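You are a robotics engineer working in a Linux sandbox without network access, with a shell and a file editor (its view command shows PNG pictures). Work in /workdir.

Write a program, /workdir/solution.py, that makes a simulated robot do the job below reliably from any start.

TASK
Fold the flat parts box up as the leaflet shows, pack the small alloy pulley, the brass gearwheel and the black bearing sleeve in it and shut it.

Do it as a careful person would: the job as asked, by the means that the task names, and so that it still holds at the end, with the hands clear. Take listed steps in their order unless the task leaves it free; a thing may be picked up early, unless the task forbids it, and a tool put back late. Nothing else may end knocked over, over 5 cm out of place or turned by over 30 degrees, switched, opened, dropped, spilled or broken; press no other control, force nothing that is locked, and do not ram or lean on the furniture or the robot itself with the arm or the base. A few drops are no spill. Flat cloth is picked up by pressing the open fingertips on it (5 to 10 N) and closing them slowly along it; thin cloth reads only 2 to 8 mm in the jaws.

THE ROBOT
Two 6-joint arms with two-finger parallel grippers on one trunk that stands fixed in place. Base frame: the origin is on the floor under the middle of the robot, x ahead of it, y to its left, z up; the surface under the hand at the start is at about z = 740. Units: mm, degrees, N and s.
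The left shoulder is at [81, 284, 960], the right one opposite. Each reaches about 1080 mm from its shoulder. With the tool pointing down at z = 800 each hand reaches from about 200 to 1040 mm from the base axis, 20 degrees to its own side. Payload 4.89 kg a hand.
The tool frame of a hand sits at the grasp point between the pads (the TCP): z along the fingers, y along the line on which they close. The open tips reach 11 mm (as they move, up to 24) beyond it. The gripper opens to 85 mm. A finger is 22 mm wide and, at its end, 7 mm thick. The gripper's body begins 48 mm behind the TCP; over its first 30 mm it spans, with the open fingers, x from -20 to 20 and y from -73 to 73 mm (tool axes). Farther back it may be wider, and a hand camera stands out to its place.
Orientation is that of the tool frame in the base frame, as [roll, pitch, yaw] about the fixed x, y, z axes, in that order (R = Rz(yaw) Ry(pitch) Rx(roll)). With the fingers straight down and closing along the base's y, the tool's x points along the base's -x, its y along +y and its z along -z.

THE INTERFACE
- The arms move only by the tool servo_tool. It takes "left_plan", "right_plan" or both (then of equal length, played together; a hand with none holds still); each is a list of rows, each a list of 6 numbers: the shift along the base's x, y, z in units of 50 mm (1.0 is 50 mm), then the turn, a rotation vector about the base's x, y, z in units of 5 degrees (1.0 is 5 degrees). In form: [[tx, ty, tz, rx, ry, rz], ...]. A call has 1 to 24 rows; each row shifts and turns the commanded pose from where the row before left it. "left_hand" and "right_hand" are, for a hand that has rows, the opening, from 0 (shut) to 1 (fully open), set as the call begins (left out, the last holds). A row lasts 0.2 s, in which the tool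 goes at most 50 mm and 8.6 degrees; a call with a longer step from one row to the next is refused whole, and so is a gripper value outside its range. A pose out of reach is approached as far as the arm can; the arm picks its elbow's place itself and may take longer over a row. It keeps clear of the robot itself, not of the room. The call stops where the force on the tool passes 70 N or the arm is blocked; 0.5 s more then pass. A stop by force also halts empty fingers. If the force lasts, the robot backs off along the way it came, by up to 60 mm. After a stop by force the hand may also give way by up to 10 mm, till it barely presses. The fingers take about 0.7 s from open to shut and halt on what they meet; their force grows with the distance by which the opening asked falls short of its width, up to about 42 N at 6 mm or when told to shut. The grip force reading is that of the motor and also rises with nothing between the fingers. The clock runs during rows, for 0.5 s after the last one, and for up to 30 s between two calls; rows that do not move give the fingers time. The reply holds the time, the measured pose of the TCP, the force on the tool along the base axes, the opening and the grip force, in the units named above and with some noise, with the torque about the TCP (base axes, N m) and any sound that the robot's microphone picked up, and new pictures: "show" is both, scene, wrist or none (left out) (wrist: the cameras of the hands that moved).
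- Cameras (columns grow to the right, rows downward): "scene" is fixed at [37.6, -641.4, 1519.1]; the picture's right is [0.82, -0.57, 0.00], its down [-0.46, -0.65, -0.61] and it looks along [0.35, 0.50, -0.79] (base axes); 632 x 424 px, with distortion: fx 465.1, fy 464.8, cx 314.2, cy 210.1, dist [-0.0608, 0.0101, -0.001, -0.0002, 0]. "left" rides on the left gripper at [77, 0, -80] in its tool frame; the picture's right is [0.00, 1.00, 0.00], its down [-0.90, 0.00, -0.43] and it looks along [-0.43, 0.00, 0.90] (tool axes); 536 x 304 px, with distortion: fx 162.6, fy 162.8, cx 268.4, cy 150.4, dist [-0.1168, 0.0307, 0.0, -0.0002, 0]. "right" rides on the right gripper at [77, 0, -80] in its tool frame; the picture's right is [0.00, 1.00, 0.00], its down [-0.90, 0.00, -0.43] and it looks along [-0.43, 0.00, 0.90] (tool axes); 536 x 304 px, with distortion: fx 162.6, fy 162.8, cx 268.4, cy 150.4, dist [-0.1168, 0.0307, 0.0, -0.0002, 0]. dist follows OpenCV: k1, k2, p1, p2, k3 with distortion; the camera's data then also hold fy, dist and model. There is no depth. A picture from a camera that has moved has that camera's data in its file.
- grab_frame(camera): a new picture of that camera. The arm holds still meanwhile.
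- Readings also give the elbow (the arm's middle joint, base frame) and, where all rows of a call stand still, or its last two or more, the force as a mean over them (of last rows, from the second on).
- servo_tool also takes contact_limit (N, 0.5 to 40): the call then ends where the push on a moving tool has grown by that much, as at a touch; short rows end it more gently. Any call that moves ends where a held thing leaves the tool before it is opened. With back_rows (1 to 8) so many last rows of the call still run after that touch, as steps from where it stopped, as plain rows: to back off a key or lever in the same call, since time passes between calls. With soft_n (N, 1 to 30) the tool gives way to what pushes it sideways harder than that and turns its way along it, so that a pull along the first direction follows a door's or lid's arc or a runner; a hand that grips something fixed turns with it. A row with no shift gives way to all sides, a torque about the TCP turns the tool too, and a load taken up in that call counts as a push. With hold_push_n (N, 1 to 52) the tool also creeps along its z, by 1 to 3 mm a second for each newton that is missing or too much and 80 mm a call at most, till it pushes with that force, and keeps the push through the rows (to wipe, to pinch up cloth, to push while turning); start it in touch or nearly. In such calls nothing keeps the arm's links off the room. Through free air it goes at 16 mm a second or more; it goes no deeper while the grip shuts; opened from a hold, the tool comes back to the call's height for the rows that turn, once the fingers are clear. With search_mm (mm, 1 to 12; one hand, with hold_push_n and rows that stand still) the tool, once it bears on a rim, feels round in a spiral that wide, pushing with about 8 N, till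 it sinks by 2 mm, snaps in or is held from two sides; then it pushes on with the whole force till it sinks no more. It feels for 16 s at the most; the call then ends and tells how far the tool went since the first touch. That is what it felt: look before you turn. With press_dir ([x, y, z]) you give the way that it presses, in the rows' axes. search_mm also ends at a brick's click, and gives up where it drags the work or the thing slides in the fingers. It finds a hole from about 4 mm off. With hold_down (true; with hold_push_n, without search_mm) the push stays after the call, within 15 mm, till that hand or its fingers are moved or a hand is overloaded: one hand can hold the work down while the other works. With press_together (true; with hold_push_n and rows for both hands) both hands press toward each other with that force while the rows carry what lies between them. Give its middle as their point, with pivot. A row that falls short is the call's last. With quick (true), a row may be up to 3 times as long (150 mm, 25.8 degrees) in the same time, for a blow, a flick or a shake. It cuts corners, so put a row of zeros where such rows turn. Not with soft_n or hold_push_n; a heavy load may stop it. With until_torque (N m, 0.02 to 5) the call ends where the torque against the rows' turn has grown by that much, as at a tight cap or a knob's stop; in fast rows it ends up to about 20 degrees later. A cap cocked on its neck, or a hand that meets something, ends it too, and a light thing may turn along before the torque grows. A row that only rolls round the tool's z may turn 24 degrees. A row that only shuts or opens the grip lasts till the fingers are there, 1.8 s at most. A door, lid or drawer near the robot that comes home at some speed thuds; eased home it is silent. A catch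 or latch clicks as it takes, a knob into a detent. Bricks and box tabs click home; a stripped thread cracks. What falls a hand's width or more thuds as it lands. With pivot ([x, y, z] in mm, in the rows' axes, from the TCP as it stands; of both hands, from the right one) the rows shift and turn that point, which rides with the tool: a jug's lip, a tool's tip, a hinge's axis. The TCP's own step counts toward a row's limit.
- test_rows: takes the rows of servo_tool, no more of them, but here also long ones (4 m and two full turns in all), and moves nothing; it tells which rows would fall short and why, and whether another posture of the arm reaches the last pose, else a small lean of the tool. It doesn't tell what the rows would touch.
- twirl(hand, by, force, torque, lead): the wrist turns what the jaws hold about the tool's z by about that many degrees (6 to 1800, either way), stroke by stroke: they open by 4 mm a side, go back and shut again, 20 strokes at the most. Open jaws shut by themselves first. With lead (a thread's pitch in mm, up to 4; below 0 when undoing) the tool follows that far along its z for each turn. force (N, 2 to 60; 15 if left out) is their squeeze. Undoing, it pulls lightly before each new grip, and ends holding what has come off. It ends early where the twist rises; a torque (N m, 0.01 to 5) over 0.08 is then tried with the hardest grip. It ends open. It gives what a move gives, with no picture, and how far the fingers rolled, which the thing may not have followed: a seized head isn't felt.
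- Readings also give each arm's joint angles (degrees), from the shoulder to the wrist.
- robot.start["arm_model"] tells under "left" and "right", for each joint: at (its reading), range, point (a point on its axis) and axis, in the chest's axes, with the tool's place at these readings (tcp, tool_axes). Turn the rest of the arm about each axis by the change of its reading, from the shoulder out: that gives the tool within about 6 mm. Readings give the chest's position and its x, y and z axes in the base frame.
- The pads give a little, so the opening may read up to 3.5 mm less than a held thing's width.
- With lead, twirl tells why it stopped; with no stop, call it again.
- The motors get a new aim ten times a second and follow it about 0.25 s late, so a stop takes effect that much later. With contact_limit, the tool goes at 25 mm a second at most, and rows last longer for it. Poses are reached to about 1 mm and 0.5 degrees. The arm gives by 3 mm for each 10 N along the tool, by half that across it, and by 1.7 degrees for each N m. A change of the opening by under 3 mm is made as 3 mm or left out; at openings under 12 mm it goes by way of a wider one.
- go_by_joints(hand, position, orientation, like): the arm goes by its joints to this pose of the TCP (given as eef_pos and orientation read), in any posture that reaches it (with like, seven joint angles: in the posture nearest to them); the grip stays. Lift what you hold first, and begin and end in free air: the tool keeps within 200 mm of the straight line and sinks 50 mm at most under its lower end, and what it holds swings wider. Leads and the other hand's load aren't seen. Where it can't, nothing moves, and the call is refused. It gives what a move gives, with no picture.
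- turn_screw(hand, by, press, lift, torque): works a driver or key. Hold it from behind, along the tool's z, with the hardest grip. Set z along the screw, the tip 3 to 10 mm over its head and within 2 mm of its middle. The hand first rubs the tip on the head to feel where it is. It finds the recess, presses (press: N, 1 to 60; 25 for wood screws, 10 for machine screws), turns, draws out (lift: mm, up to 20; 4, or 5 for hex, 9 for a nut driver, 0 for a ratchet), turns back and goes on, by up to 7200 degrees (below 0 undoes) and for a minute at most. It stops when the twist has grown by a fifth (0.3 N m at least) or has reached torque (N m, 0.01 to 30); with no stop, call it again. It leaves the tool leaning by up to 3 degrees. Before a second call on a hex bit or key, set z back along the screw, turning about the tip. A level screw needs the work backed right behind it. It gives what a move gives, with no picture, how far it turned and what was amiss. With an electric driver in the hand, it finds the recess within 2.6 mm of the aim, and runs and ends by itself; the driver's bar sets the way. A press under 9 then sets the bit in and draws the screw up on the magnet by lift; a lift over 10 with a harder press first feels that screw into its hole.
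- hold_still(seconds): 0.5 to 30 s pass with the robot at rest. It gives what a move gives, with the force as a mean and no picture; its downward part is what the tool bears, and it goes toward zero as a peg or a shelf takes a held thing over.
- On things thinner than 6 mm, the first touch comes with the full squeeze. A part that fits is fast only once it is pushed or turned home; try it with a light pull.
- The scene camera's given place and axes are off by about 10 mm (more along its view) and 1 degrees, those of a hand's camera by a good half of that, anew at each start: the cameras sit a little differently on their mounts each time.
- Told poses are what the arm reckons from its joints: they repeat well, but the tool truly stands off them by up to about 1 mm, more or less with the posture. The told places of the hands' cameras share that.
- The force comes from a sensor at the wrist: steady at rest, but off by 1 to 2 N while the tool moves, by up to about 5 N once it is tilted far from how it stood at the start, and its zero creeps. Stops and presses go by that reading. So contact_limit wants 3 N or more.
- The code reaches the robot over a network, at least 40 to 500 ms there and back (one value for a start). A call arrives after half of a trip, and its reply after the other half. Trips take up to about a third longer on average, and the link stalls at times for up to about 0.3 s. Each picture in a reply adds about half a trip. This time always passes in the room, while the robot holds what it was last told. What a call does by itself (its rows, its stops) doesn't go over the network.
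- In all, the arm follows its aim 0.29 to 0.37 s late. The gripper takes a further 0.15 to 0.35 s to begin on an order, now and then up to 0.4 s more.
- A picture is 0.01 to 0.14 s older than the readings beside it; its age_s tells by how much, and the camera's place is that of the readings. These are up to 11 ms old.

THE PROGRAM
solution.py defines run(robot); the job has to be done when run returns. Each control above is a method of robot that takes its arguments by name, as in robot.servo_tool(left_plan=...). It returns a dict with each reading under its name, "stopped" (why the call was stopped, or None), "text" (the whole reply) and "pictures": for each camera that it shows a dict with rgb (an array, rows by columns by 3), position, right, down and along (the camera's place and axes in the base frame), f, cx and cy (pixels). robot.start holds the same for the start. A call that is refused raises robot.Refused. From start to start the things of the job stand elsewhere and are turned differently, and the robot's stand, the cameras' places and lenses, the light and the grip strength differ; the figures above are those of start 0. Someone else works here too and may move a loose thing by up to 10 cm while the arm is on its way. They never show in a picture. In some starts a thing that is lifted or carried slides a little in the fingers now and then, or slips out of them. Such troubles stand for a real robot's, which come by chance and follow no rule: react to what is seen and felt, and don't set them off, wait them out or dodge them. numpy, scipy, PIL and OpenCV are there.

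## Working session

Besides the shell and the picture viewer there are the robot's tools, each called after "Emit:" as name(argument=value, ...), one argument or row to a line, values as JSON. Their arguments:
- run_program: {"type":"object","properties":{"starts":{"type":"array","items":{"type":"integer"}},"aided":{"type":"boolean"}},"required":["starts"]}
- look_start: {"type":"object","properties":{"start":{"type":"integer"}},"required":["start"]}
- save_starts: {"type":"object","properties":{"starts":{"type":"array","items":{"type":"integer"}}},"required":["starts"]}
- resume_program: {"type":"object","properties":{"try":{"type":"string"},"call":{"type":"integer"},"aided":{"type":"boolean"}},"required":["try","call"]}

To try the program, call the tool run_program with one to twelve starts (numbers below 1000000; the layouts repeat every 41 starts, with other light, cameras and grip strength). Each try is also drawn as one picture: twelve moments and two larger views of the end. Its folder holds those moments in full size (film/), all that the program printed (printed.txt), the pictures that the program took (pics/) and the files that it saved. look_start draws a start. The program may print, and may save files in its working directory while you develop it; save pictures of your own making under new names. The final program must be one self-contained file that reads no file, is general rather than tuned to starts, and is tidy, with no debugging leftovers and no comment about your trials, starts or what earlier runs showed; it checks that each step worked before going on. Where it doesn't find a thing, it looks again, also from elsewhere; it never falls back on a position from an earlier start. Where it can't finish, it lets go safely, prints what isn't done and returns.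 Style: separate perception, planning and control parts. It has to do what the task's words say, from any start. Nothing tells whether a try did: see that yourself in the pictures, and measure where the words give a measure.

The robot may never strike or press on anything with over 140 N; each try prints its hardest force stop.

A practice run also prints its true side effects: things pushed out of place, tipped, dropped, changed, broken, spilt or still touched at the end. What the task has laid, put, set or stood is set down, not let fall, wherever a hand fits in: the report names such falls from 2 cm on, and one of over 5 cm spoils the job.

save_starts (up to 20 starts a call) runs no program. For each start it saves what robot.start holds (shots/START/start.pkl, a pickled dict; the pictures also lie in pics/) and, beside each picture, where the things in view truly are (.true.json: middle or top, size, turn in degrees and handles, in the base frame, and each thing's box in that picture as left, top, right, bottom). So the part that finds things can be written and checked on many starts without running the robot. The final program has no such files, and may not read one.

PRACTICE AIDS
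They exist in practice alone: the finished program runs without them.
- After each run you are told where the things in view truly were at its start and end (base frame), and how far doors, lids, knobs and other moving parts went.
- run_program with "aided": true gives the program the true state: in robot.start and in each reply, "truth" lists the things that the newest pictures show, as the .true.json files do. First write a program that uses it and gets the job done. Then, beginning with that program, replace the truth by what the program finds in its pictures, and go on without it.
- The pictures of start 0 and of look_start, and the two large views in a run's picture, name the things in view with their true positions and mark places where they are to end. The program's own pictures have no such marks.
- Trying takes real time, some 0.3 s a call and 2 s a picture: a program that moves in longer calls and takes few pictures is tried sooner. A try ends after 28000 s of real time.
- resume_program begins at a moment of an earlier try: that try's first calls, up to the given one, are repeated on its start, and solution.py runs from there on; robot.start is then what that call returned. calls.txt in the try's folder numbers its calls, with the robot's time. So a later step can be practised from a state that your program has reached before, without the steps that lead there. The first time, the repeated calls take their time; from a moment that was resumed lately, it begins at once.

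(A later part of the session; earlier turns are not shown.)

```bash
cd /workdir && cat src/a_model.py src/b_perception.py
```

```text
"""Fold a flat parts box as its leaflet shows, pack three machined parts in it and shut it.

Units are mm, degrees and N. The box frame has its origin on the table under the middle of the
box's floor, Y toward the front wall, X toward the side farther from the robot and Z up.
"""
import re
from collections import namedtuple

import cv2
import numpy as np
from scipy import ndimage
from scipy.optimize import least_squares
from scipy.spatial.transform import Rotation

# ======================================================================================
# Geometry and the model of the box
# ======================================================================================

X, Y, Z = np.eye(3)
TABLE_Z = 740.0
CARD = 2.9
HALF_X, HALF_Y = 91.5, 86.6     # hinges of the floor
WALL = 53.0                     # height of the walls
EAR_Y = 83.0                    # hinges of the ears, and middle of the doubled front wall
INNER_Y, INNER_END = 146.2, 197.4
LID_Y, LID_LENGTH, LID_X = -HALF_Y - WALL, 163.1, 87.0
TUCK_Y = LID_Y - LID_LENGTH
FLAP = 44.8                     # width of the lid's wings and of its tuck
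SIDES = {-1: 'near', 1: 'far'}


def vec(*values):
    return np.array(values, float)


def sin(degrees):
    return np.sin(np.radians(degrees))


def cos(degrees):
    return np.cos(np.radians(degrees))


def unit(v):
    return np.asarray(v, float) / np.linalg.norm(v)


def turn(axis, degrees):
    return Rotation.from_rotvec(unit(axis) * np.radians(degrees)).as_matrix()


def wrap(degrees):
    return (degrees + 180) % 360 - 180


Panel = namedtuple('Panel', 'parent hinge outward outline')


def make_panels():
    """The die-cut blank: each panel with its parent, a point of its hinge and its outline."""
    def both(half):
        return half + [(-x, y) for x, y in reversed(half)]

    panels = {
        'floor': Panel(None, None, None, both([(HALF_X, -HALF_Y), (HALF_X, HALF_Y)])),
        'front wall': Panel('floor', (0, HALF_Y), Y, both([(92.5, HALF_Y), (92.5, HALF_Y + WALL)])),
        'wall top': Panel('front wall', (0, HALF_Y + WALL), Y, both([(92.5, HALF_Y + WALL), (92.5, INNER_Y)])),
        'inner wall': Panel('wall top', (0, INNER_Y), Y,
                            both([(89, INNER_Y), (86, INNER_END), (66, INNER_END), (63, 200.3),
                                  (32, 200.3), (29, INNER_END)])),
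        'back wall': Panel('floor', (0, -HALF_Y), -Y, both([(90, -HALF_Y), (90, LID_Y)])),
        'lid': Panel('back wall', (0, LID_Y), -Y, both([(LID_X, LID_Y), (LID_X, TUCK_Y)])),
        'tuck': Panel('lid', (0, TUCK_Y), -Y, both([(82.5, TUCK_Y), (71.3, TUCK_Y - FLAP)])),
    }
    edge = HALF_X + WALL + 0.5
    ear = [(93, EAR_Y), (143.7, EAR_Y), (143.3, 124), (132, 143.3), (93, 143.3)]
    wing = [(0, 5), (8, 6.5), (17, 12.8), (28, 24.6), (38, 41), (FLAP, 59), (FLAP, 139.5), (0, 157)]
    for sx, side in SIDES.items():
        panels[side + ' side'] = Panel('floor', (sx * HALF_X, 0), sx * X, [
            (sx * x, y) for x, y in ((HALF_X, -EAR_Y), (edge, -EAR_Y), (edge, EAR_Y), (HALF_X, EAR_Y))])
        for sy, end in ((1, 'front'), (-1, 'back')):
            panels[f'{side} {end} ear'] = Panel(side + ' side', (0, sy * EAR_Y), sy * Y,
                                                [(sx * x, sy * y) for x, y in ear])
        panels[side + ' wing'] = Panel('lid', (sx * LID_X, 0), sx * X,
                                       [(sx * (LID_X + x), LID_Y - s) for x, s in wing])
    return panels


PANELS = make_panels()
BACK_HINGE = vec(0, -HALF_Y, CARD / 2)


class Box(dict):
    """Where the box stands (x, y, yaw), how far it is rocked back, and the angle of each fold."""

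    def __missing__(self, name):
        return 0.0

    def but(self, changes):
        return Box({**self, **changes})

    @property
    def origin(self):
        return vec(self['x'], self['y'], TABLE_Z)

    @property
    def axes(self):
        return turn(Z, self['yaw'])

    def to_base(self, points):
        return np.asarray(points, float) @ self.axes.T + self.origin

    def from_base(self, points):
        return (np.asarray(points, float) - self.origin) @ self.axes

    def placements(self):
        """For each panel the rotation and shift that take it from the flat blank to the base frame."""
        rock = turn(X, self['rock'])
        placed = {'floor': (self.axes @ rock, self.to_base(BACK_HINGE - rock @ BACK_HINGE))}
        for name, panel in PANELS.items():
            if panel.parent:
                rotation, shift = placed[panel.parent]
                fold = turn(np.cross(panel.outward, Z), self[name])
                hinge = vec(*panel.hinge, CARD / 2)
                placed[name] = (rotation @ fold, shift + rotation @ (hinge - fold @ hinge))
        return placed


def sample_outlines(spacing=5.0):
    """Points along the panels' outlines: panel names, points, and the outline's direction there."""
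    names, points, tangents = [], [], []
    for name, panel in PANELS.items():
        corners = np.array(panel.outline, float)
        for a, b in zip(corners, np.roll(corners, -1, axis=0)):
            count = max(1, round(np.linalg.norm(b - a) / spacing))
            for share in (np.arange(count) + 0.5) / count:
                names.append(name)
                points.append(vec(*(a + (b - a) * share), 0))
                tangents.append(vec(*unit(b - a), 0))
    return np.array(names), np.array(points), np.array(tangents)


def dense_outline(panel, spacing=12.0):
    corners = np.array(panel.outline, float)
    ring = np.concatenate([np.linspace(a, b, int(np.linalg.norm(b - a) / spacing) + 1, endpoint=False)
                           for a, b in zip(corners, np.roll(corners, -1, axis=0))])
    return np.column_stack([ring, np.zeros(len(ring))])


EDGE_PANEL, EDGE_POINT, EDGE_TANGENT = sample_outlines()
OUTLINES = {name: dense_outline(panel) for name, panel in PANELS.items()}


def place_points(box, panel_names, flat_points):
    """Base-frame places of points given on the flat blank."""
    result = np.empty_like(flat_points)
    for name, (rotation, shift) in box.placements().items():
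        chosen = panel_names == name
        result[chosen] = flat_points[chosen] @ rotation.T + shift
    return result


# ======================================================================================
# Perception
# ======================================================================================

CARD_FALL = 0.088       # usual fall in greenness from the table to the card
CARD_STEP = 0.033       # the least of it that counts as an edge


class Picture:
    """One camera picture. `mount` corrects the camera's told place (mm) and axes (degrees)."""

    def __init__(self, camera, data, mount=None):
        self.camera = camera
        self.mount = np.zeros(6) if mount is None else mount
        self.position = np.array(data['position'], float)
        self.axes = np.array([data['right'], data['down'], data['along']], float)
        self.focal = vec(data['f'], data.get('fy', data['f']))
        self.centre = vec(data['cx'], data['cy'])
        self.distortion = np.array(data.get('dist', np.zeros(5)), float)
        logs = np.log(cv2.GaussianBlur(np.asarray(data['rgb'], np.float32), (0, 0), 0.8) + 6)
        self.red = logs[..., 0] - logs[..., 2]
        self.light = logs.mean(axis=2)
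        self.fingertip_row = int(self.centre[1] + 0.14 * self.focal[1])
        self.lit = ndimage.minimum_filter(self.light, 3) > np.percentile(self.light, 75) - 1.45
        self.green = self.against_table(logs @ np.float32([-0.7, 1, -0.3]))

    def project(self, points, mount=None):
        mount = self.mount if mount is None else mount
        local = (np.asarray(points, float) - self.position) @ self.axes.T - mount[:3]
        local = local @ Rotation.from_rotvec(np.radians(mount[3:])).as_matrix()
        depth = np.maximum(local[..., 2], 1.0)
        x, y = np.clip(local[..., 0] / depth, -3, 3), np.clip(local[..., 1] / depth, -3, 3)
        k1, k2, p1, p2, k3 = self.distortion
        r2 = x * x + y * y
        gain = 1 + r2 * (k1 + r2 * (k2 + r2 * k3))
        bent = np.stack([x * gain + 2 * p1 * x * y + p2 * (r2 + 2 * x * x),
                         y * gain + 2 * p2 * x * y + p1 * (r2 + 2 * y * y)], axis=-1)
        return bent * self.focal + self.centre

    @staticmethod
    def sample(image, pixels):
        """Values of an image at pixel positions (a grid of them); NaN outside the picture."""
        pixels = np.float32(pixels)
        return cv2.remap(np.float32(image), pixels[..., 0], pixels[..., 1], cv2.INTER_LINEAR,
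                         borderMode=cv2.BORDER_CONSTANT, borderValue=(np.nan,) * 4)

    def against_table(self, green):
        """Greenness reckoned from that of the lit table, and stretched where glare pales the card."""
        pixels = self.project(table_grid((250, 800), (-750, 550), 8))
        layers = np.dstack([np.where(self.lit, green, np.nan), self.red])
        samples = self.sample(layers, pixels)
        samples = samples[np.isfinite(samples[..., 0])]
        greens, reds = (samples if len(samples) >= 50 else layers[self.lit]).T
        level = np.percentile(greens, 80)
        for _ in range(4):
            level = np.median(greens[greens > level - CARD_STEP])
        card = (greens < level - 0.025) & (reds > np.median(reds[greens > level - 0.02]) + 0.06)
        fall = level - np.median(greens[card]) if card.sum() > 30 else CARD_FALL
        return np.float32((green - level) * CARD_FALL / np.clip(fall, 0.05, CARD_FALL))

    def card_votes(self):
        """+1 where the picture shows card, -1 where it shows the table, 0 where it is too dark."""
        return np.clip((-CARD_FALL / 2 - self.green) / 0.03, -1, 1) * self.lit

    def silhouette(self, box, panels=PANELS, scale=2):
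        mask = np.zeros((self.green.shape[0] * scale, self.green.shape[1] * scale), np.uint8)
        placed = box.placements()
        for name in panels:
            rotation, shift = placed[name]
            for height in (0, CARD / 2, CARD):
                pixels = self.project((OUTLINES[name] + height * Z) @ rotation.T + shift)
                cv2.fillPoly(mask, [np.int32(((pixels + 0.5) * scale - 0.5) * 8)], 1, shift=3)
        return cv2.resize(np.float32(mask), self.green.shape[::-1], interpolation=cv2.INTER_AREA)


def table_grid(x_range, y_range, cell, height=0.0):
    """Base-frame points of a level grid, indexed [x, y]."""
    xs, ys = np.meshgrid(np.arange(*x_range, cell), np.arange(*y_range, cell), indexing='ij')
    return np.stack([xs, ys, np.full(xs.shape, TABLE_Z + height)], axis=-1)


MAP_X, MAP_Y, MAP_CELL = (60, 1000), (-900, 760), 4


def find_blank(pictures):
    """Rough pose of the flat blank anywhere on the table, or None."""
    grid = table_grid(MAP_X, MAP_Y, MAP_CELL)
    views = np.array([p.sample(p.card_votes(), p.project(grid)) for p in pictures])
    votes = np.float32(np.nansum(views, axis=0) / np.maximum(1, np.nansum(np.abs(views), axis=0)))
    half, middle = 82, vec(0, -74, 0)
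    best_score, best = 0.4, None
    for yaw in range(-180, 180, 4):
        shape = np.zeros((2 * half + 1,) * 2, np.uint8)
        for outline in OUTLINES.values():
            cells = (outline - middle) @ turn(Z, yaw).T / MAP_CELL + half
            cv2.fillPoly(shape, [np.int32(np.round(cells[:, [1, 0]]))], 1)
        inside = np.float32(shape - cv2.erode(shape, np.ones((13, 13), np.uint8)))
        outside = np.float32(cv2.dilate(shape, np.ones((13, 13), np.uint8)) - shape)
        kernel = (inside / inside.sum() + shape / shape.sum() - 2 * outside / outside.sum()) / 4
        scores = cv2.filter2D(votes, -1, np.float32(kernel), borderType=cv2.BORDER_CONSTANT)
        cell = np.unravel_index(np.argmax(scores), scores.shape)
        if scores[cell] > best_score:
            x, y, _ = grid[cell] - turn(Z, yaw) @ middle
            best_score, best = scores[cell], Box(x=x, y=y, yaw=yaw)
    return best


Edges = namedtuple('Edges', 'panels points normals pixels expected')


def match_edges(picture, box, reach):
    """Look within `reach` pixels of the model's silhouette for steps from card to table."""
    mask = picture.silhouette(box)
    under, over, ahead = (picture.project(place_points(box, EDGE_PANEL, EDGE_POINT + offset))
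                          for offset in (0, CARD * Z, EDGE_TANGENT))
    normals = (ahead - under)[:, ::-1] * vec(1, -1)
    normals /= np.linalg.norm(normals, axis=1, keepdims=True) + 1e-9

    def profile(image, start, offsets):
        return picture.sample(image, start[:, None] + normals[:, None] * np.asarray(offsets)[:, None])

    either = profile(mask, (under + over) / 2, (-4, 4))
    normals[either[:, 1] > either[:, 0]] *= -1
    top_outermost = np.sum((over - under) * normals, axis=1) > 0
    start = np.where(top_outermost[:, None], over, under)
    cover = profile(mask, start, (-4, -2, 1.3, 2.5, 4))
    expected = (cover[:, :2] > 0.9).all(axis=1) & (cover[:, 2:] < 0.3).all(axis=1)
    expected &= (profile(picture.lit, start, (-4, -2, 0, 2, 4)) > 0.5).all(axis=1)

    offsets = np.arange(-reach - 3, reach + 3.1, 0.5)
    green = profile(np.where(picture.lit, picture.green, np.nan), start, offsets)
    means = np.lib.stride_tricks.sliding_window_view(green, 5, axis=1).mean(axis=2)
    inner, outer = means[:, :-6], means[:, 6:]
    step = np.where((inner < -CARD_STEP) & (outer > -CARD_FALL / 2), np.minimum(outer - inner, 1), 0)
    peak = np.clip(np.argmax(step, axis=1), 1, step.shape[1] - 2)
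    rows = np.arange(len(peak))
    before, at, after = (step[rows, peak + k] for k in (-1, 0, 1))
    fine = np.clip((before - after) / np.minimum(before - 2 * at + after, -1e-9) / 2, -0.5, 0.5)
    found = expected & (at > CARD_STEP)
    pixels = start + normals * (offsets[peak + 5] + fine * 0.5)[:, None]
    points = EDGE_POINT + np.outer(top_outermost, CARD * Z)
    return Edges(EDGE_PANEL[found], points[found], normals[found], pixels[found], int(expected.sum()))


Fit = namedtuple('Fit', 'box mounts agreement count')
POSE = ('x', 'y', 'yaw')


def fit_box(pictures, guess, free=POSE, calibrate=False, reaches=(10, 6, 3, 2)):
    """Fit the named values of the box, and if asked the cameras' mounts, to the card's silhouette.

    The agreement is the lowest share, over the pictures, of expected edge points that were found.
    """
    cameras = sorted({p.camera for p in pictures}) if calibrate else []
    start = np.concatenate([[guess[name] for name in free], np.zeros(6 * len(cameras))])
    spread = np.concatenate([np.full(len(free), 15.0), np.tile([4, 4, 6, 0.5, 0.5, 0.5], len(cameras))])

    def unpack(values):
        mounts = {c: values[len(free) + 6 * i:][:6] for i, c in enumerate(cameras)}
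        return guess.but(dict(zip(free, values))), mounts

    def misses(values, matches):
        box, mounts = unpack(values)
        return [np.sum((p.project(place_points(box, e.panels, e.points), mounts.get(p.camera)) - e.pixels)
                       * e.normals, axis=1) for p, e in zip(pictures, matches)]

    values = start
    for reach in reaches:
        box, mounts = unpack(values)
        for picture in pictures:
            picture.mount = mounts.get(picture.camera, picture.mount)
        matches = [match_edges(p, box, reach) for p in pictures]
        values = least_squares(lambda v: np.concatenate(misses(v, matches) + [(v - start) / spread]),
                               values, loss='cauchy', f_scale=reach / 4, max_nfev=12).x
    box, mounts = unpack(values)
    for picture in pictures:
        picture.mount = mounts.get(picture.camera, picture.mount)
    hits = [int(np.sum(np.abs(m) < 1.2)) for m in misses(values, matches)]
    shares = [h / e.expected for h, e in zip(hits, matches) if e.expected >= 25]
    return Fit(box, mounts, min(shares, default=0.0), sum(hits))


def scan_fold(pictures, box, names, angles):
    """The angle of a fold (`names` share it) whose silhouette covers the most card and least table."""
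    scores = [sum(float(np.sum(p.silhouette(box.but(dict.fromkeys(names, a))) * p.card_votes()))
                  for p in pictures) for a in angles]
    good = np.asarray(angles)[np.array(scores) > max(scores) - 4]
    return float(good[np.argmin(np.abs(good - box[names[0]]))])


class TableMap:
    """How far each place is from anything that stands on the table, and from the table's edge."""

    def __init__(self, pictures, blank):
        grid = table_grid(MAP_X, MAP_Y, MAP_CELL)
        views = np.ma.masked_invalid([p.sample(np.where(p.lit, p.green, np.nan), p.project(grid)) for p in pictures])
        green = ndimage.median_filter(np.ma.median(views, axis=0).filled(-1), 3)
        labels, _ = ndimage.label(ndimage.binary_opening(green > -0.028, iterations=2))
        sizes = np.bincount(labels.ravel())
        self.bare = (labels > 0) & (sizes[labels] > 0.15 * sizes[1:].max(initial=1))
        top = np.zeros(green.shape, np.uint8)
        if self.bare.any():
            cv2.fillConvexPoly(top, cv2.convexHull(cv2.findNonZero(np.uint8(self.bare))), 1)
        covered = np.zeros_like(top)
        for outline in OUTLINES.values():
            cv2.fillPoly(covered, [np.int32(np.round(self.cells(blank.to_base(outline))[:, ::-1]))], 1)
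        covered = ndimage.binary_dilation(covered, iterations=2)
        inland = ndimage.binary_erosion(top, iterations=4)
        self.things = ndimage.binary_opening(inland & ~self.bare & ~covered, iterations=2)
        for seen in (seen for p in pictures for seen in find_parts(p, (200, 800), (-250, 400)) if seen.score > 0.55):
            self.things |= (np.linalg.norm((grid - seen.place)[..., :2], axis=2) < seen.part.radius) & ~covered
        self.to_things = MAP_CELL * (ndimage.distance_transform_edt(~self.things)
                                     - ndimage.distance_transform_edt(self.things))
        self.to_edge = MAP_CELL * (ndimage.distance_transform_edt(top) - ndimage.distance_transform_edt(1 - top))

    @staticmethod
    def cells(points):
        return (points[..., :2] - vec(MAP_X[0], MAP_Y[0])) / MAP_CELL

    def read(self, field, points):
        return ndimage.map_coordinates(field, np.moveaxis(self.cells(points), -1, 0), order=1, mode='nearest')


Part = namedtuple('Part', 'name radius bore')
PARTS = [Part('small alloy pulley', 26, 5), Part('brass gearwheel', 22.5, 5.5), Part('black bearing sleeve', 22, 15)]
PART_HEIGHT = 17.0
PART_CELL = 1.5
Sighting = namedtuple('Sighting', 'part place score')


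def edge_directions(picture, grid):
    """At each grid point the colour edge's direction (as a doubled angle) times its certainty."""
    layers = np.dstack([picture.light, 3 * picture.green, picture.red])
    layers[picture.fingertip_row:] = np.nan
    from_above = cv2.GaussianBlur(picture.sample(layers, picture.project(grid)), (7, 7), 1.8 / PART_CELL)
    along_x, along_y = np.gradient(from_above, PART_CELL, axis=(0, 1))
    slopes = np.nan_to_num(np.sum((along_x + 1j * along_y) ** 2, axis=2))
    return slopes / (np.abs(slopes) + 0.013 ** 2)


def circle_scores(directions, radius, sectors=6):
    """How well, and how evenly all round, the edges follow a circle about each grid point."""
    span = np.arange(-int(radius / PART_CELL) - 4, int(radius / PART_CELL) + 5) * PART_CELL
    offsets = span[:, None] + 1j * span[None, :]
    ring = np.exp(-0.5 * ((np.abs(offsets) - radius) / 1.4) ** 2)
    sector = np.floor(np.angle(offsets) / (2 * np.pi) * sectors) % sectors
    scores = []
    for k in range(sectors):
        kernel = ring * (sector == k) / ring[sector == k].sum() * np.exp(2j * np.angle(offsets))
        scores.append(sum(cv2.filter2D(np.float32(take(directions)), -1, np.float32(take(kernel)))
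                          for take in (np.real, np.imag)))
    return np.mean(scores, axis=0) - 0.8 * np.std(scores, axis=0)


def is_shadow(picture, part, place, on_card):
    """A round shadow can pass for the grey sleeve, but it keeps the table's hue and deepens the card's."""
    def hue(radii):
        angles = np.arange(0, 360, 15)
        points = place + np.multiply.outer(radii, np.column_stack([cos(angles), sin(angles), 0 * angles]))
        return np.nanmedian(picture.sample(np.dstack([picture.green, picture.red]), picture.project(points)), (0, 1))

    greener, redder = hue(np.linspace(part.bore + 2, part.radius - 2, 3)) - hue(part.radius + vec(8, 12, 16))
    return part.bore > 10 and (redder > 0.15 if on_card else greener > -0.008 and abs(redder) < 0.15)


def find_parts(picture, x_range, y_range, floor=0.0):
    """The parts in a stretch of the table, told by the circles of their rims and bores."""
    grid = table_grid(x_range, y_range, PART_CELL, floor + PART_HEIGHT)
    directions = edge_directions(picture, grid)
    circles = np.array([[circle_scores(directions, r) for r in (part.radius, part.bore)] for part in PARTS])
    scores = (circles.mean(axis=1) + circles.min(axis=1)) / 2
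    sightings = []
    while scores.max() > 0.42 and len(sightings) < len(PARTS):
        kind, *cell = np.unravel_index(np.argmax(scores), scores.shape)
        place = grid[tuple(cell)]
        if not is_shadow(picture, PARTS[kind], place, floor > 0):
            sightings.append(Sighting(PARTS[kind], place, float(scores.max())))
        scores[:, np.linalg.norm(grid - place, axis=2) < 36] = 0
    return sorted(sightings, key=lambda seen: PARTS.index(seen.part))
```

```bash
cd /workdir && cat src/c_planning.py src/d_control.py src/dev.py build.sh exp/m2.py
```

```text
# ======================================================================================
# Planning: where the box goes, and fingertip paths as lists of (point, tool axes) in its frame
# ======================================================================================

BLANK_POINTS = np.concatenate(list(OUTLINES.values()))
HAND_ROOM = np.concatenate([BLANK_POINTS, [(165, y, 0) for y in (-20, 30, 80, 130)], [(0, 210, 0), (0, -360, 0)]])
BEST_REACH = vec(445, -260, 5)      # pose of the floor at which both arms reach all folds best
# Box-frame places of a wrist at the near wing, the wall top and the lid; its shoulder; the distances it can keep.
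WRIST_LIMITS = [((-111, -265), (81, -284), (368, 770)), ((220, 83), (81, 284), (368, 770)),
                ((0, -100), (81, 284), (368, 770))]


def tool(camera, lean=0.0, toward=Y):
    """Tool axes: fingers down, the hand's body leaning `toward`, its camera on the side `camera`."""
    z = -Z * cos(lean) - unit(toward) * sin(lean)
    x = unit(camera - z * np.dot(camera, z))
    return np.column_stack([x, np.cross(z, x), z])


def moved(points, poses):
    """Box-frame points in the base frame, for each of the poses (x, y, yaw)."""
    x, y, yaw = np.asarray(poses, float).T[..., None]
    return np.stack([x + points[:, 0] * cos(yaw) - points[:, 1] * sin(yaw),
                     y + points[:, 0] * sin(yaw) + points[:, 1] * cos(yaw)], axis=-1)


def reach_cost(poses):
    """Grows where a wrist would come too near its shoulder, or too far from it, at some fold."""
    wrists = moved(np.array([place for place, _, _ in WRIST_LIMITS]), poses)
    shoulders, spans = (np.array([limit[k] for limit in WRIST_LIMITS]) for k in (1, 2))
    distances = np.linalg.norm(wrists - shoulders, axis=2)
    return np.sum(((distances - np.clip(distances, *spans.T)) / 4) ** 2, axis=1)


def workplace_cost(table, poses):
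    poses = np.asarray(poses, float)
    room = table.read(table.to_things, moved(HAND_ROOM, poses)).min(axis=1)
    support = table.read(table.to_edge, moved(BLANK_POINTS, poses)).min(axis=1)
    return (np.sum(((poses - BEST_REACH) / vec(25, 30, 6)) ** 2, axis=1) + reach_cost(poses)
            + (np.maximum(0, 35 - room) / 4) ** 2 + (np.maximum(0, 20 - support) / 4) ** 2)


def plan_workplace(table):
    """The pose in good reach at which the blank lies wholly on the table, with room for the hands."""
    poses = np.array([(x, y, yaw) for x in range(390, 541, 5) for y in range(-320, -179, 10)
                      for yaw in range(-8, 19, 2)], float)
    return poses[np.argmin(workplace_cost(table, poses))]


def plan_slide(table, box, goal):
    """Poses through which the blank is slid to the goal, as clear of other things as may be."""
    start = vec(*(box[name] for name in POSE))
    goal = vec(*goal[:2], start[2] + np.clip(wrap(goal[2] - start[2]), -45, 45))
    best_cost, best = np.inf, None
    for dx in (0, -20, -50, 20):
        for dy in (0, -20, -50, -100):
            for along in (0, 0.5, 1):
                for turned in (0, 0.5, 1):
                    via = start + (goal - start) * vec(along, along, turned) + vec(dx, dy, 0)
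                    poses = np.concatenate([np.linspace(start, via, 11)[1:], np.linspace(via, goal, 11)[1:]])
                    room = table.read(table.to_things, moved(BLANK_POINTS, poses)).min(axis=1)
                    length = np.linalg.norm(via[:2] - start[:2]) + np.linalg.norm(goal[:2] - via[:2])
                    cost = np.sum((np.maximum(0, 20 - room) / 5) ** 2) + length / 30 + abs(turned - along) / 10
                    if cost < best_cost:
                        best_cost, best = cost, poses
    return [Box(zip(POSE, pose)) for pose in best]


def plan_slide_grips(table, route):
    """Where the left and the right fingertip press the blank: far apart, and borne by the table."""
    poses = [[box[name] for name in POSE] for box in route]
    for point in (vec(0, -325, 0), vec(108, -245, 0), vec(50, -180, 0)):
        track = moved(point[None], poses)
        if track[..., 0].min() > 320 and table.read(table.to_edge, track).min() > 45:
            break
    lean = np.clip((420 - track[..., 0].min()) / 5, 0, 20)
    return (vec(0, 172, 0), tool(-X)), (point, tool(-X, lean, X))


# A flap that is raised from the table: a point of its hinge, its outward direction, its length,
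# the side for the hand's camera, and how far it is folded over so that it rests as wanted.
Flap = namedtuple('Flap', 'name hinge outward length camera fold_to')
SIDE_FLAPS = [Flap(SIDES[sx] + ' side', vec(sx * HALF_X, 25, 0), sx * X, 53.2, Y, 165 + 2 * sx) for sx in (-1, 1)]
INNER_FLAP = Flap('inner wall', vec(0, 142.5, 0), Y, 54.7, -X, 62)
WING_FLAPS = [Flap(SIDES[sx] + ' wing', vec(sx * LID_X, -265, 0), sx * X, 44.4, -Y, 168) for sx in (-1, 1)]
TUCK_FLAP = Flap('tuck', vec(0, TUCK_Y, 0), -Y, 44.0, -X, 120)
SPRUNG_TUCK = 66.0      # folded that far, the tuck springs back to this at most; the lid then hides its outline


def flap_point(flap, out, up):
    return flap.hinge + flap.outward * out + up * Z


def lift_axes(flap):
    """Nearly upright, so that only the finger outside the flap's edge reaches the table."""
    return tool(flap.camera, 3, flap.outward)


def plan_edge_lift(flap, radius, floor, top):
    """The pad, pressed against the flap's edge, carries it up on an arc about the hinge."""
    return [(flap_point(flap, radius * cos(a), floor + (radius + 2) * sin(a)), lift_axes(flap))
            for a in np.linspace(0, top, 14)[1:]]


def plan_fold_over(flap, offset, angles):
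    """Shut fingertips push on a raised flap's outer face, the hand leaning away from the other one."""
    away = flap.camera if flap.camera[1] else -Y
    axes = tool(flap.camera, 10, away)
    aside = away * (15 if flap in SIDE_FLAPS else 4 if flap in WING_FLAPS else 0)
    path = []
    for a in angles:
        if a <= 90:
            out, up = flap.length * cos(a), max(5, CARD / 2 + flap.length * sin(a) - 12)
        else:
            out, up = (flap.length - 11.5) * cos(a), 3.4 + (flap.length - 11.5) * sin(a) - CARD / 2 * cos(a)
        path.append((flap_point(flap, out + offset + CARD / 2 * sin(a) + 4.5, up) + aside, axes))
    return path


def plan_front_ear(sx, angles):
    """Shut fingertips swing a front ear of a standing side in."""
    path = []
    for a in angles:
        along, behind = vec(-sx * sin(a), cos(a), 0), vec(sx * cos(a), sin(a), 0)
        thickness = CARD / 2 + 11 * abs(behind[1]) + 5 * abs(behind[0])
        path.append((vec(sx * HALF_X, EAR_Y, 13) + 42 * along + thickness * behind, tool(Y, 15, behind)))
    return path


def plan_back_ear(sx, angles):
    """The same for a back ear; at the near one the hand leans away from the robot's body."""
    axes = tool(-Y, 10, -Y) if sx > 0 else tool(-Y, 21, vec(2, -1, 0))
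    path = []
    for a in angles:
        along, behind = vec(-sx * sin(a), -cos(a), 0), vec(sx * cos(a), -sin(a), 0)
        thickness = CARD / 2 + 11 * abs(behind[1]) + 7 * abs(behind[0])
        path.append((vec(sx * HALF_X, -EAR_Y, 20) + 42 * along + thickness * behind, axes))
    return path


def in_midplane(points, axes):
    return [(vec(0, y, z), axes) for y, z in points]


# Shut fingertips raise the front wall by the inner wall and bend that down over the ears.
RAISE_FRONT = in_midplane([(214, 40), (208, 5), (195, 8), (180, 24), (165, 44), (141, 62), (122, 74), (95, 81),
                           (84, 81), (75, 79)], tool(-X))
BEND_INNER = in_midplane([(71, 69), (68, 58), (67, 53), (67, 48), (68, 43), (68, 40), (69, 37)], tool(-X))
LEAVE_INNER = in_midplane([(58, 50), (66, 78), (90, 115)], tool(-X))
# The jaws then straddle the sprung-back wall and close as it comes upright: (lean, height, opening).
CLOSE_ON_WALL = [(38, 35, 43), (25, 33, 35), (12, 30, 27), (0, 27, 18), (0, 25, 12)]
WALL_GRIP = vec(0, EAR_Y + 0.3, 25)
PALM_GRIP, PALM_LEAN = WALL_GRIP - 10 * X, 54       # from here the gripper's palm bears on the top of the wall


def plan_stand_wall():
    """The outer pad pushes the sprung-back front wall upright."""
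    arc = [(HALF_Y + 36 * cos(a) + CARD / 2 * sin(a), CARD / 2 + 36 * sin(a) - CARD / 2 * cos(a))
           for a in (45, 55, 65, 75, 82, 87)]
    return in_midplane([(175, 100), (150, 45), (130, 27)] + arc, tool(-X, 45, Y))


def rocked(point, axes, angle):
    """A fingertip pose carried along as the box is rocked back about the floor's back hinge."""
    rock = turn(X, angle)
    return BACK_HINGE + rock @ (point - BACK_HINGE), rock @ axes


def on_lid(back_wall, lid, along, off):
    """The point `along` the lid and `off` its outer face, for the angles of the back wall and the lid."""
    slope = back_wall + lid
    hinge = BACK_HINGE + WALL * vec(0, -cos(back_wall), sin(back_wall))
    return hinge + along * vec(0, -cos(slope), sin(slope)) + off * vec(0, -sin(slope), -cos(slope))


SLOTS = [vec(-38, -14, 0), vec(38, -14, 0), vec(0, 35, 0)]
GRIP_OPENING = 70.0
CIRCLE = np.array([(cos(a), sin(a), 0) for a in range(0, 360, 15)])
WALL_TOPS = dense_outline(Panel(None, None, None, [(88, -80), (88, 79), (-88, 79), (-88, -80)]), 6) + (WALL + CARD) * Z


def obstacles(box, sightings):
    """Base-frame points on the tops of the walls and on the rims of the parts."""
    return np.concatenate([box.to_base(WALL_TOPS)] + [seen.place + seen.part.radius * CIRCLE for seen in sightings])


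def hand_room(tip, axes, opening, points):
    """Least distance from the points to the fingers and their knuckles; below zero within them."""
    x, y, z = ((points - tip) @ axes).T
    room = np.inf
    for half_x, half_y, behind in ((11, opening / 2 + 8, 0), (20, opening / 2 + 28, 40)):
        outside = np.array([np.abs(x) - half_x, np.abs(y) - half_y, z + behind])
        room = min(room, np.min(np.linalg.norm(np.maximum(outside, 0), axis=0) + np.minimum(outside.max(axis=0), 0)))
    return room


def part_tool(place, heading=0.0):
    """Base-frame tool axes over a part. Close to its own shoulder the left hand has to lean away."""
    lean = np.clip((min(350, 150 + 0.8 * place[1]) - place[0]) / 4.6, 0, 28)
    return turn(Z, heading) @ tool(-X, lean, X)


def plan_pick(target, points, box):
    """The tool axes with which the open fingers come down round a part with most room."""
    tip = target.place - (PART_HEIGHT - 4) * Z
    upright = part_tool(tip)[2, 2] < -0.999
    options = [part_tool(tip, box['yaw'] + heading) for heading in ((0, -30, 30, -60, -90) if upright else (0, -30))]
    return max(options, key=lambda axes: min(12, hand_room(tip, axes, GRIP_OPENING, points)))


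def plan_place(part, axes, packed, box):
    """A free place on the box's floor, and the tool axes (turned about the vertical only) for it."""
    points = obstacles(box, packed)
    heading = np.degrees(np.arctan2(-axes[1, 0], -axes[0, 0]))
    places = SLOTS + [vec(x, y, 0) for x in range(-48, 49, 12) for y in range(-40, 33, 12)]

    def merit(option):
        tip, turned = option
        apart = min((np.linalg.norm((seen.place - tip)[:2]) - seen.part.radius for seen in packed), default=np.inf)
        return min(5, apart - part.radius, hand_room(tip, turned, 2 * part.radius + 12, points))

    return max([(box.to_base(place + 6 * Z), turn(Z, box['yaw'] + to - heading) @ axes)
                for place in places for to in (0, -90)], key=merit)


def plan_lid_push(back_wall, lid):
    return on_lid(back_wall, lid, 120, 4 if lid == 0 else 3), tool(-X, 75 - 0.4 * lid, -Y)


def plan_tuck_push(lid, tuck, along):
    """Shut fingertips on the tuck's outer face, with the back wall upright."""
    slope = lid + tuck
    point = on_lid(90, lid, LID_LENGTH, 0) + along * vec(0, sin(slope), cos(slope))
    return point + 3 * vec(0, -cos(slope), sin(slope)), tool(-X, 65, Y)


# ======================================================================================
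# Control
# ======================================================================================

BASE = Box(x=0.0, y=0.0, yaw=0.0)       # the base frame, raised to the table
ROWS_PER_CALL = 24


class Trouble(Exception):
    """A step could not be done."""


def finger_reach(opening):
    """How far the fingertips stand out beyond the TCP."""
    return np.interp(opening, [0, 20, 42.8, 60, 72, 85.2], [24, 23.8, 22.2, 19, 15.8, 11])


def between(start, end, count):
    """`count` TCP poses from `start` (left out) to `end`."""
    (p, axes), (q, end_axes) = start, end
    swing = Rotation.from_matrix(end_axes @ axes.T).as_rotvec()
    return [(p + (q - p) * k / count, Rotation.from_rotvec(swing * k / count).as_matrix() @ axes)
            for k in range(1, count + 1)]


def interpolate(start, end, step, turn_step):
    """TCP poses from `start` (left out) to `end`, at most a step apart."""
    swing = np.degrees(Rotation.from_matrix(end[1] @ start[1].T).magnitude())
    return between(start, end, max(1, int(np.ceil(max(np.linalg.norm(end[0] - start[0]) / step, swing / turn_step)))))


class Arm:
    """One arm. Paths place its working point: the middle of the fingertips, or one pad's tip."""

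    def __init__(self, cell, name):
        self.cell, self.name = cell, name
        self.opening = min(85.0, self.gap())
        self.finger = np.zeros(3)
        self.command = self.measured()
        self.zero = np.zeros(3)

    def measured(self):
        reply = self.cell.reply
        return (np.array(reply[self.name + '_eef_pos'], float),
                Rotation.from_euler('xyz', reply[self.name + '_orientation'], degrees=True).as_matrix())

    def gap(self):
        return self.cell.reply[self.name + '_opening']

    def raw_force(self):
        reply = self.cell.reply
        return np.array(reply.get(self.name + '_mean force', reply[self.name + '_ft_force']), float)

    def force(self):
        """Force on the tool in the box frame."""
        return (self.raw_force() - self.zero) @ self.cell.box.axes

    def torque(self):
        """Torque about the TCP in the box frame (N m)."""
        return np.array(self.cell.reply[self.name + '_moment'], float) @ self.cell.box.axes

    def settle(self):
        """At rest in free air: take out the offsets of the pose and of the force sensor."""
        self.command = self.measured()
        self.zero = self.raw_force()

    def shape(self, opening, finger=(0, 0, 0)):
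        """Set the opening for the next move, and the side on which the working finger lies."""
        self.opening, self.finger = opening, np.asarray(finger, float)
        return self

    def tip_offset(self, axes, opening, frame):
        side = np.sign(axes[:, 1] @ frame.axes @ self.finger)
        return axes[:, 2] * finger_reach(opening) + axes[:, 1] * side * opening / 2

    def tip(self):
        position, axes = self.measured()
        return self.cell.box.from_base(position + self.tip_offset(axes, self.gap(), self.cell.box))

    def poses(self, path, still=0, step=45, turn_step=8, frame=None):
        frame = frame or self.cell.box
        poses = [self.command]
        for point, axes in path:
            axes = frame.axes @ axes
            end = (frame.to_base(point) - self.tip_offset(axes, self.opening, frame), axes)
            poses += interpolate(poses[-1], end, step, turn_step)
        return poses[1:] + [poses[-1]] * still

    def move(self, *path, still=0, step=45, turn_step=8, frame=None, **options):
        return self.cell.play({self: self.poses(path, still, step, turn_step, frame)}, **options)

    def shift(self, by, still=0, step=45, **options):
        position, axes = self.command
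        poses = interpolate(self.command, (position + self.cell.box.axes @ by, axes), step, 8)
        return self.cell.play({self: poses + poses[-1:] * still}, **options)

    def lever(self, by, shift):
        """Turn a little about the TCP (a rotation vector in the box frame) while shifting it."""
        (position, axes), frame = self.command, self.cell.box.axes
        end = position + frame @ shift, Rotation.from_rotvec(frame @ np.radians(by)).as_matrix() @ axes
        return self.cell.play({self: interpolate(self.command, end, 5, 2) + [end] * 3})

    def rise(self, height):
        """Poses that take the hand straight up and let it come to rest."""
        poses = interpolate(self.command, (self.command[0] + height * Z, self.command[1]), 30, 8)
        return poses + poses[-1:] * 2

    def grip(self, opening):
        """Move only the fingers."""
        self.opening = opening
        return self.cell.play({self: [self.command] * 5})

    def rows(self, poses):
        rows, (position, axes) = [], self.command
        for next_position, next_axes in poses:
            swing = np.degrees(Rotation.from_matrix(next_axes @ axes.T).as_rotvec())
            rows.append([float(v) for v in (*(next_position - position) / 50, *swing / 5)])
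            position, axes = next_position, next_axes
        return rows

    def touch_down(self, depth=25):
        """Go down till the fingers touch; tells whether they did."""
        self.settle()
        return bool(self.shift(-depth * Z, step=3, contact_limit=3.5))

    def hold_down(self, point, axes, force=46):
        self.shape(0).move((point + 130 * Z, axes), (point + 18 * Z, axes), still=3)
        self.bear_down(force)

    def bear_down(self, force):
        """Pin the card just below to the table, without pushing it sideways."""
        if not self.touch_down():
            raise Trouble('the hand did not meet the card that it was to hold down')
        self.shift(-force / 6 * Z, still=3)
        for _ in range(12):
            excess = self.force() - force * Z
            if np.linalg.norm(excess[:2]) < 2 and abs(excess[2]) < 3:
                return
            self.shift(np.clip(excess / vec(5, 5, 2.8), -5, 5), still=3)
        if self.force()[2] < force * 0.7:
            raise Trouble('the hand could not press the card down')


class Cell:
    """The robot with its cameras, and the box as last seen."""

    def __init__(self, robot):
        self.robot, self.reply = robot, robot.start
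        self.box = BASE
        self.mounts = {}
        self.sounds = []
        self.left, self.right = Arm(self, 'left'), Arm(self, 'right')

    def take(self, reply):
        self.reply = reply
        self.sounds += re.findall(r'heard: (.*)', reply['text'])

    def wait(self, seconds):
        self.take(self.robot.hold_still(seconds=seconds))

    def look(self, camera):
        data = self.robot.grab_frame(camera=camera)['pictures'][camera]
        return Picture(camera, data, self.mounts.get(camera))

    def play(self, paths, carrying=False, **options):
        """Play TCP poses on one arm or both; returns why that ended early (a touch, a lost part)."""
        count = max(len(poses) for poses in paths.values())
        paths = {arm: poses + poses[-1:] * (count - len(poses)) for arm, poses in paths.items()}
        done = restarts = 0
        while done < count:
            call = dict(options)
            for arm, poses in paths.items():
                call[arm.name + '_plan'] = arm.rows(poses[done:done + ROWS_PER_CALL])
                call[arm.name + '_hand'] = float(min(1, arm.opening / 85))
            self.take(self.robot.servo_tool(**call))
            stop = self.reply['stopped']
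            if not stop:
                done = min(count, done + ROWS_PER_CALL)
                for arm, poses in paths.items():
                    arm.command = poses[done - 1]
                if 'out of reach' in self.reply['text']:
                    self.check_reach(paths)
                continue
            aims = {arm: arm.command for arm in (self.left, self.right)}
            for arm in aims:
                arm.command = arm.measured()
            if 'as was asked' in stop or (carrying and 'left the tool' in stop):
                return stop
            if 'left the tool' not in stop or restarts > 8:
                raise Trouble(stop)
            # Card that gives between the fingers ends a call too, and both arms then drop their aims.
            # Where it keeps doing so, the pinch is eased.
            for arm in paths:
                if restarts > 4 and arm.name + ' hand' in stop:
                    arm.opening = max(arm.opening, arm.gap()) + 3
            row = re.search(r'row (\d+)', stop)
            done = min(count - 1, done + (int(row.group(1)) - 1 if row else 0))
            rest = {arm: paths[arm][done:] if arm in paths else [aims[arm]] for arm in aims}
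            rest = {arm: interpolate(arm.command, poses[0], 45, 8) + poses[1:] for arm, poses in rest.items()}
            count = max(len(poses) for poses in rest.values())
            paths = {arm: poses + poses[-1:] * (count - len(poses)) for arm, poses in rest.items()}
            done, restarts = 0, restarts + 1
        return None

    def check_reach(self, arms):
        for arm in arms:
            if np.linalg.norm(arm.measured()[0] - arm.command[0]) > 25:
                arm.command = arm.measured()
                raise Trouble(f'the {arm.name} arm cannot reach that far')


# ---- practice only
np.set_printoptions(precision=1, suppress=True, linewidth=220)
DEV = {'n': 0, 'poses': []}
def truth_line(T):
    b = T.get('flat parts box', {})
    ab = lambda n: ''.join(w[0] for w in n.split()[3:]) if len(n.split()) > 4 else n.split()[-1]
    return ' '.join('%s=%.0f' % (ab(n), t['now']) for n, t in sorted(T.items()) if 'now' in t and abs(t['now']) > 0.9) + (' @%.0f,%.0f,%.0f' % (*b['centre'][:2], wrap(b['yaw'] - 180)) if b else '')
def trace(tag, *things):
    cell = DEV['cell']; out = []
    for t in things:
        if isinstance(t, Arm): out.append('%s tip %s F %s op %.1f' % (t.name[0], t.tip(), t.force(), t.gap()))
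        elif isinstance(t, Fit): out.append(' '.join('%s=%.1f' % (k, v) for k, v in t.box.items() if v != cell.box[k] or k in POSE) + ' agree %.2f n %d ' % (t.agreement, t.count) + ' '.join(str(m) for m in t.mounts.values()))
        elif isinstance(t, TableMap):
            DEV['n'] += 1; cv2.imwrite('map%d.png' % DEV['n'], np.dstack([t.to_edge > 0, t.bare, t.things]).astype(np.uint8)[::-1, ::-1] * 200)
        else: out.append(str(np.round(t, 1)) if isinstance(t, (float, np.floating)) else str(t))
    print('%.0f' % cell.reply['time_s'], tag, *out)
    if DEV.get('truth') and tag in ('look', 'survey'): print('      TRUE', truth_line(DEV.pop('truth')))
class Spy:
    def __init__(s, robot): s.r = robot; s.start = robot.start; s.Refused = robot.Refused
    def __getattr__(s, name):
        def call(**kw):
            r = getattr(s.r, name)(**kw)
            if r.get('truth') and name == 'grab_frame': DEV['truth'] = {**DEV.get('truth', {}), **{t['name']: t for t in r['truth']}}
            extra = [l for l in r['text'].split('\n') if not l.startswith(('time_s', 'left_', 'right_', 'chest', 'left joints', 'right joints', 'pictures', 'truth')) and 'as was asked' not in l]
            if extra and name != 'grab_frame': print('   TEXT', str(extra)[:230])
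            return r
        return call
_Cell = Cell
class Cell(_Cell):
    def __init__(s, robot):
        _Cell.__init__(s, Spy(robot)); DEV['cell'] = s
    def play(s, paths, **kw):
        n = max(len(p) for p in paths.values())
        for i in range(0, n):
            DEV['poses'].append((s.reply['time_s'], [s.box[k] for k in POSE], [((paths[a][min(i, len(paths[a]) - 1)] if a in paths else a.command), a.opening) for a in (s.left, s.right)]))
        return _Cell.play(s, paths, **kw)
def dump():
    import pickle; pickle.dump(DEV['poses'], open('poses.pkl', 'wb'))
#!/bin/bash
# build.sh [extra]: practice build, with an optional experiment in place of the main
cd /workdir; cat src/a_model.py src/b_perception.py src/c_planning.py src/d_control.py src/e_job.py src/dev.py $1 > solution.py; python3 -m py_compile solution.py
RESUME=None
def mark(cell,tag):
    cell.wait(0.5)
    print(repr(dict(step=tag,t=cell.reply['time_s'],box={k:float(v) for k,v in cell.box.items()},mounts={k:v.tolist() for k,v in cell.mounts.items()},
      arms=[(a.opening,a.command[0].tolist(),a.command[1].tolist(),a.zero.tolist()) for a in (cell.left,cell.right)])),file=open('marks.txt','a'))
def marked(f):
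    def g(cell):
        global RESUME
        if RESUME and 'box' in RESUME:
            cell.box=Box(RESUME['box']); cell.mounts={k:np.array(v) for k,v in RESUME['mounts'].items()}
            for a,s in zip((cell.left,cell.right),RESUME.get('arms',[])): a.opening=s[0]; a.command=(np.array(s[1]),np.array(s[2])); a.zero=np.array(s[3])
            RESUME=None
        f(cell); mark(cell,f.__name__)
    return g
_run=run; _print=print; LOG=[]
def print(*a,**k):
    if 'file' in k: return _print(*a,**k)
    s=' '.join(map(str,a)); LOG.append(s); _print(s,file=open('log.txt','a'))
def run(robot):
    global STEPS
    if RESUME: STEPS=STEPS[[f.__name__ for f,_ in STEPS].index(RESUME['step'])+1:]
    STEPS=[(marked(f),n) for f,n in STEPS]
    try: _run(robot)
    finally: dump(); _print('\n'.join(l[:200] for l in LOG[-3:]))
```

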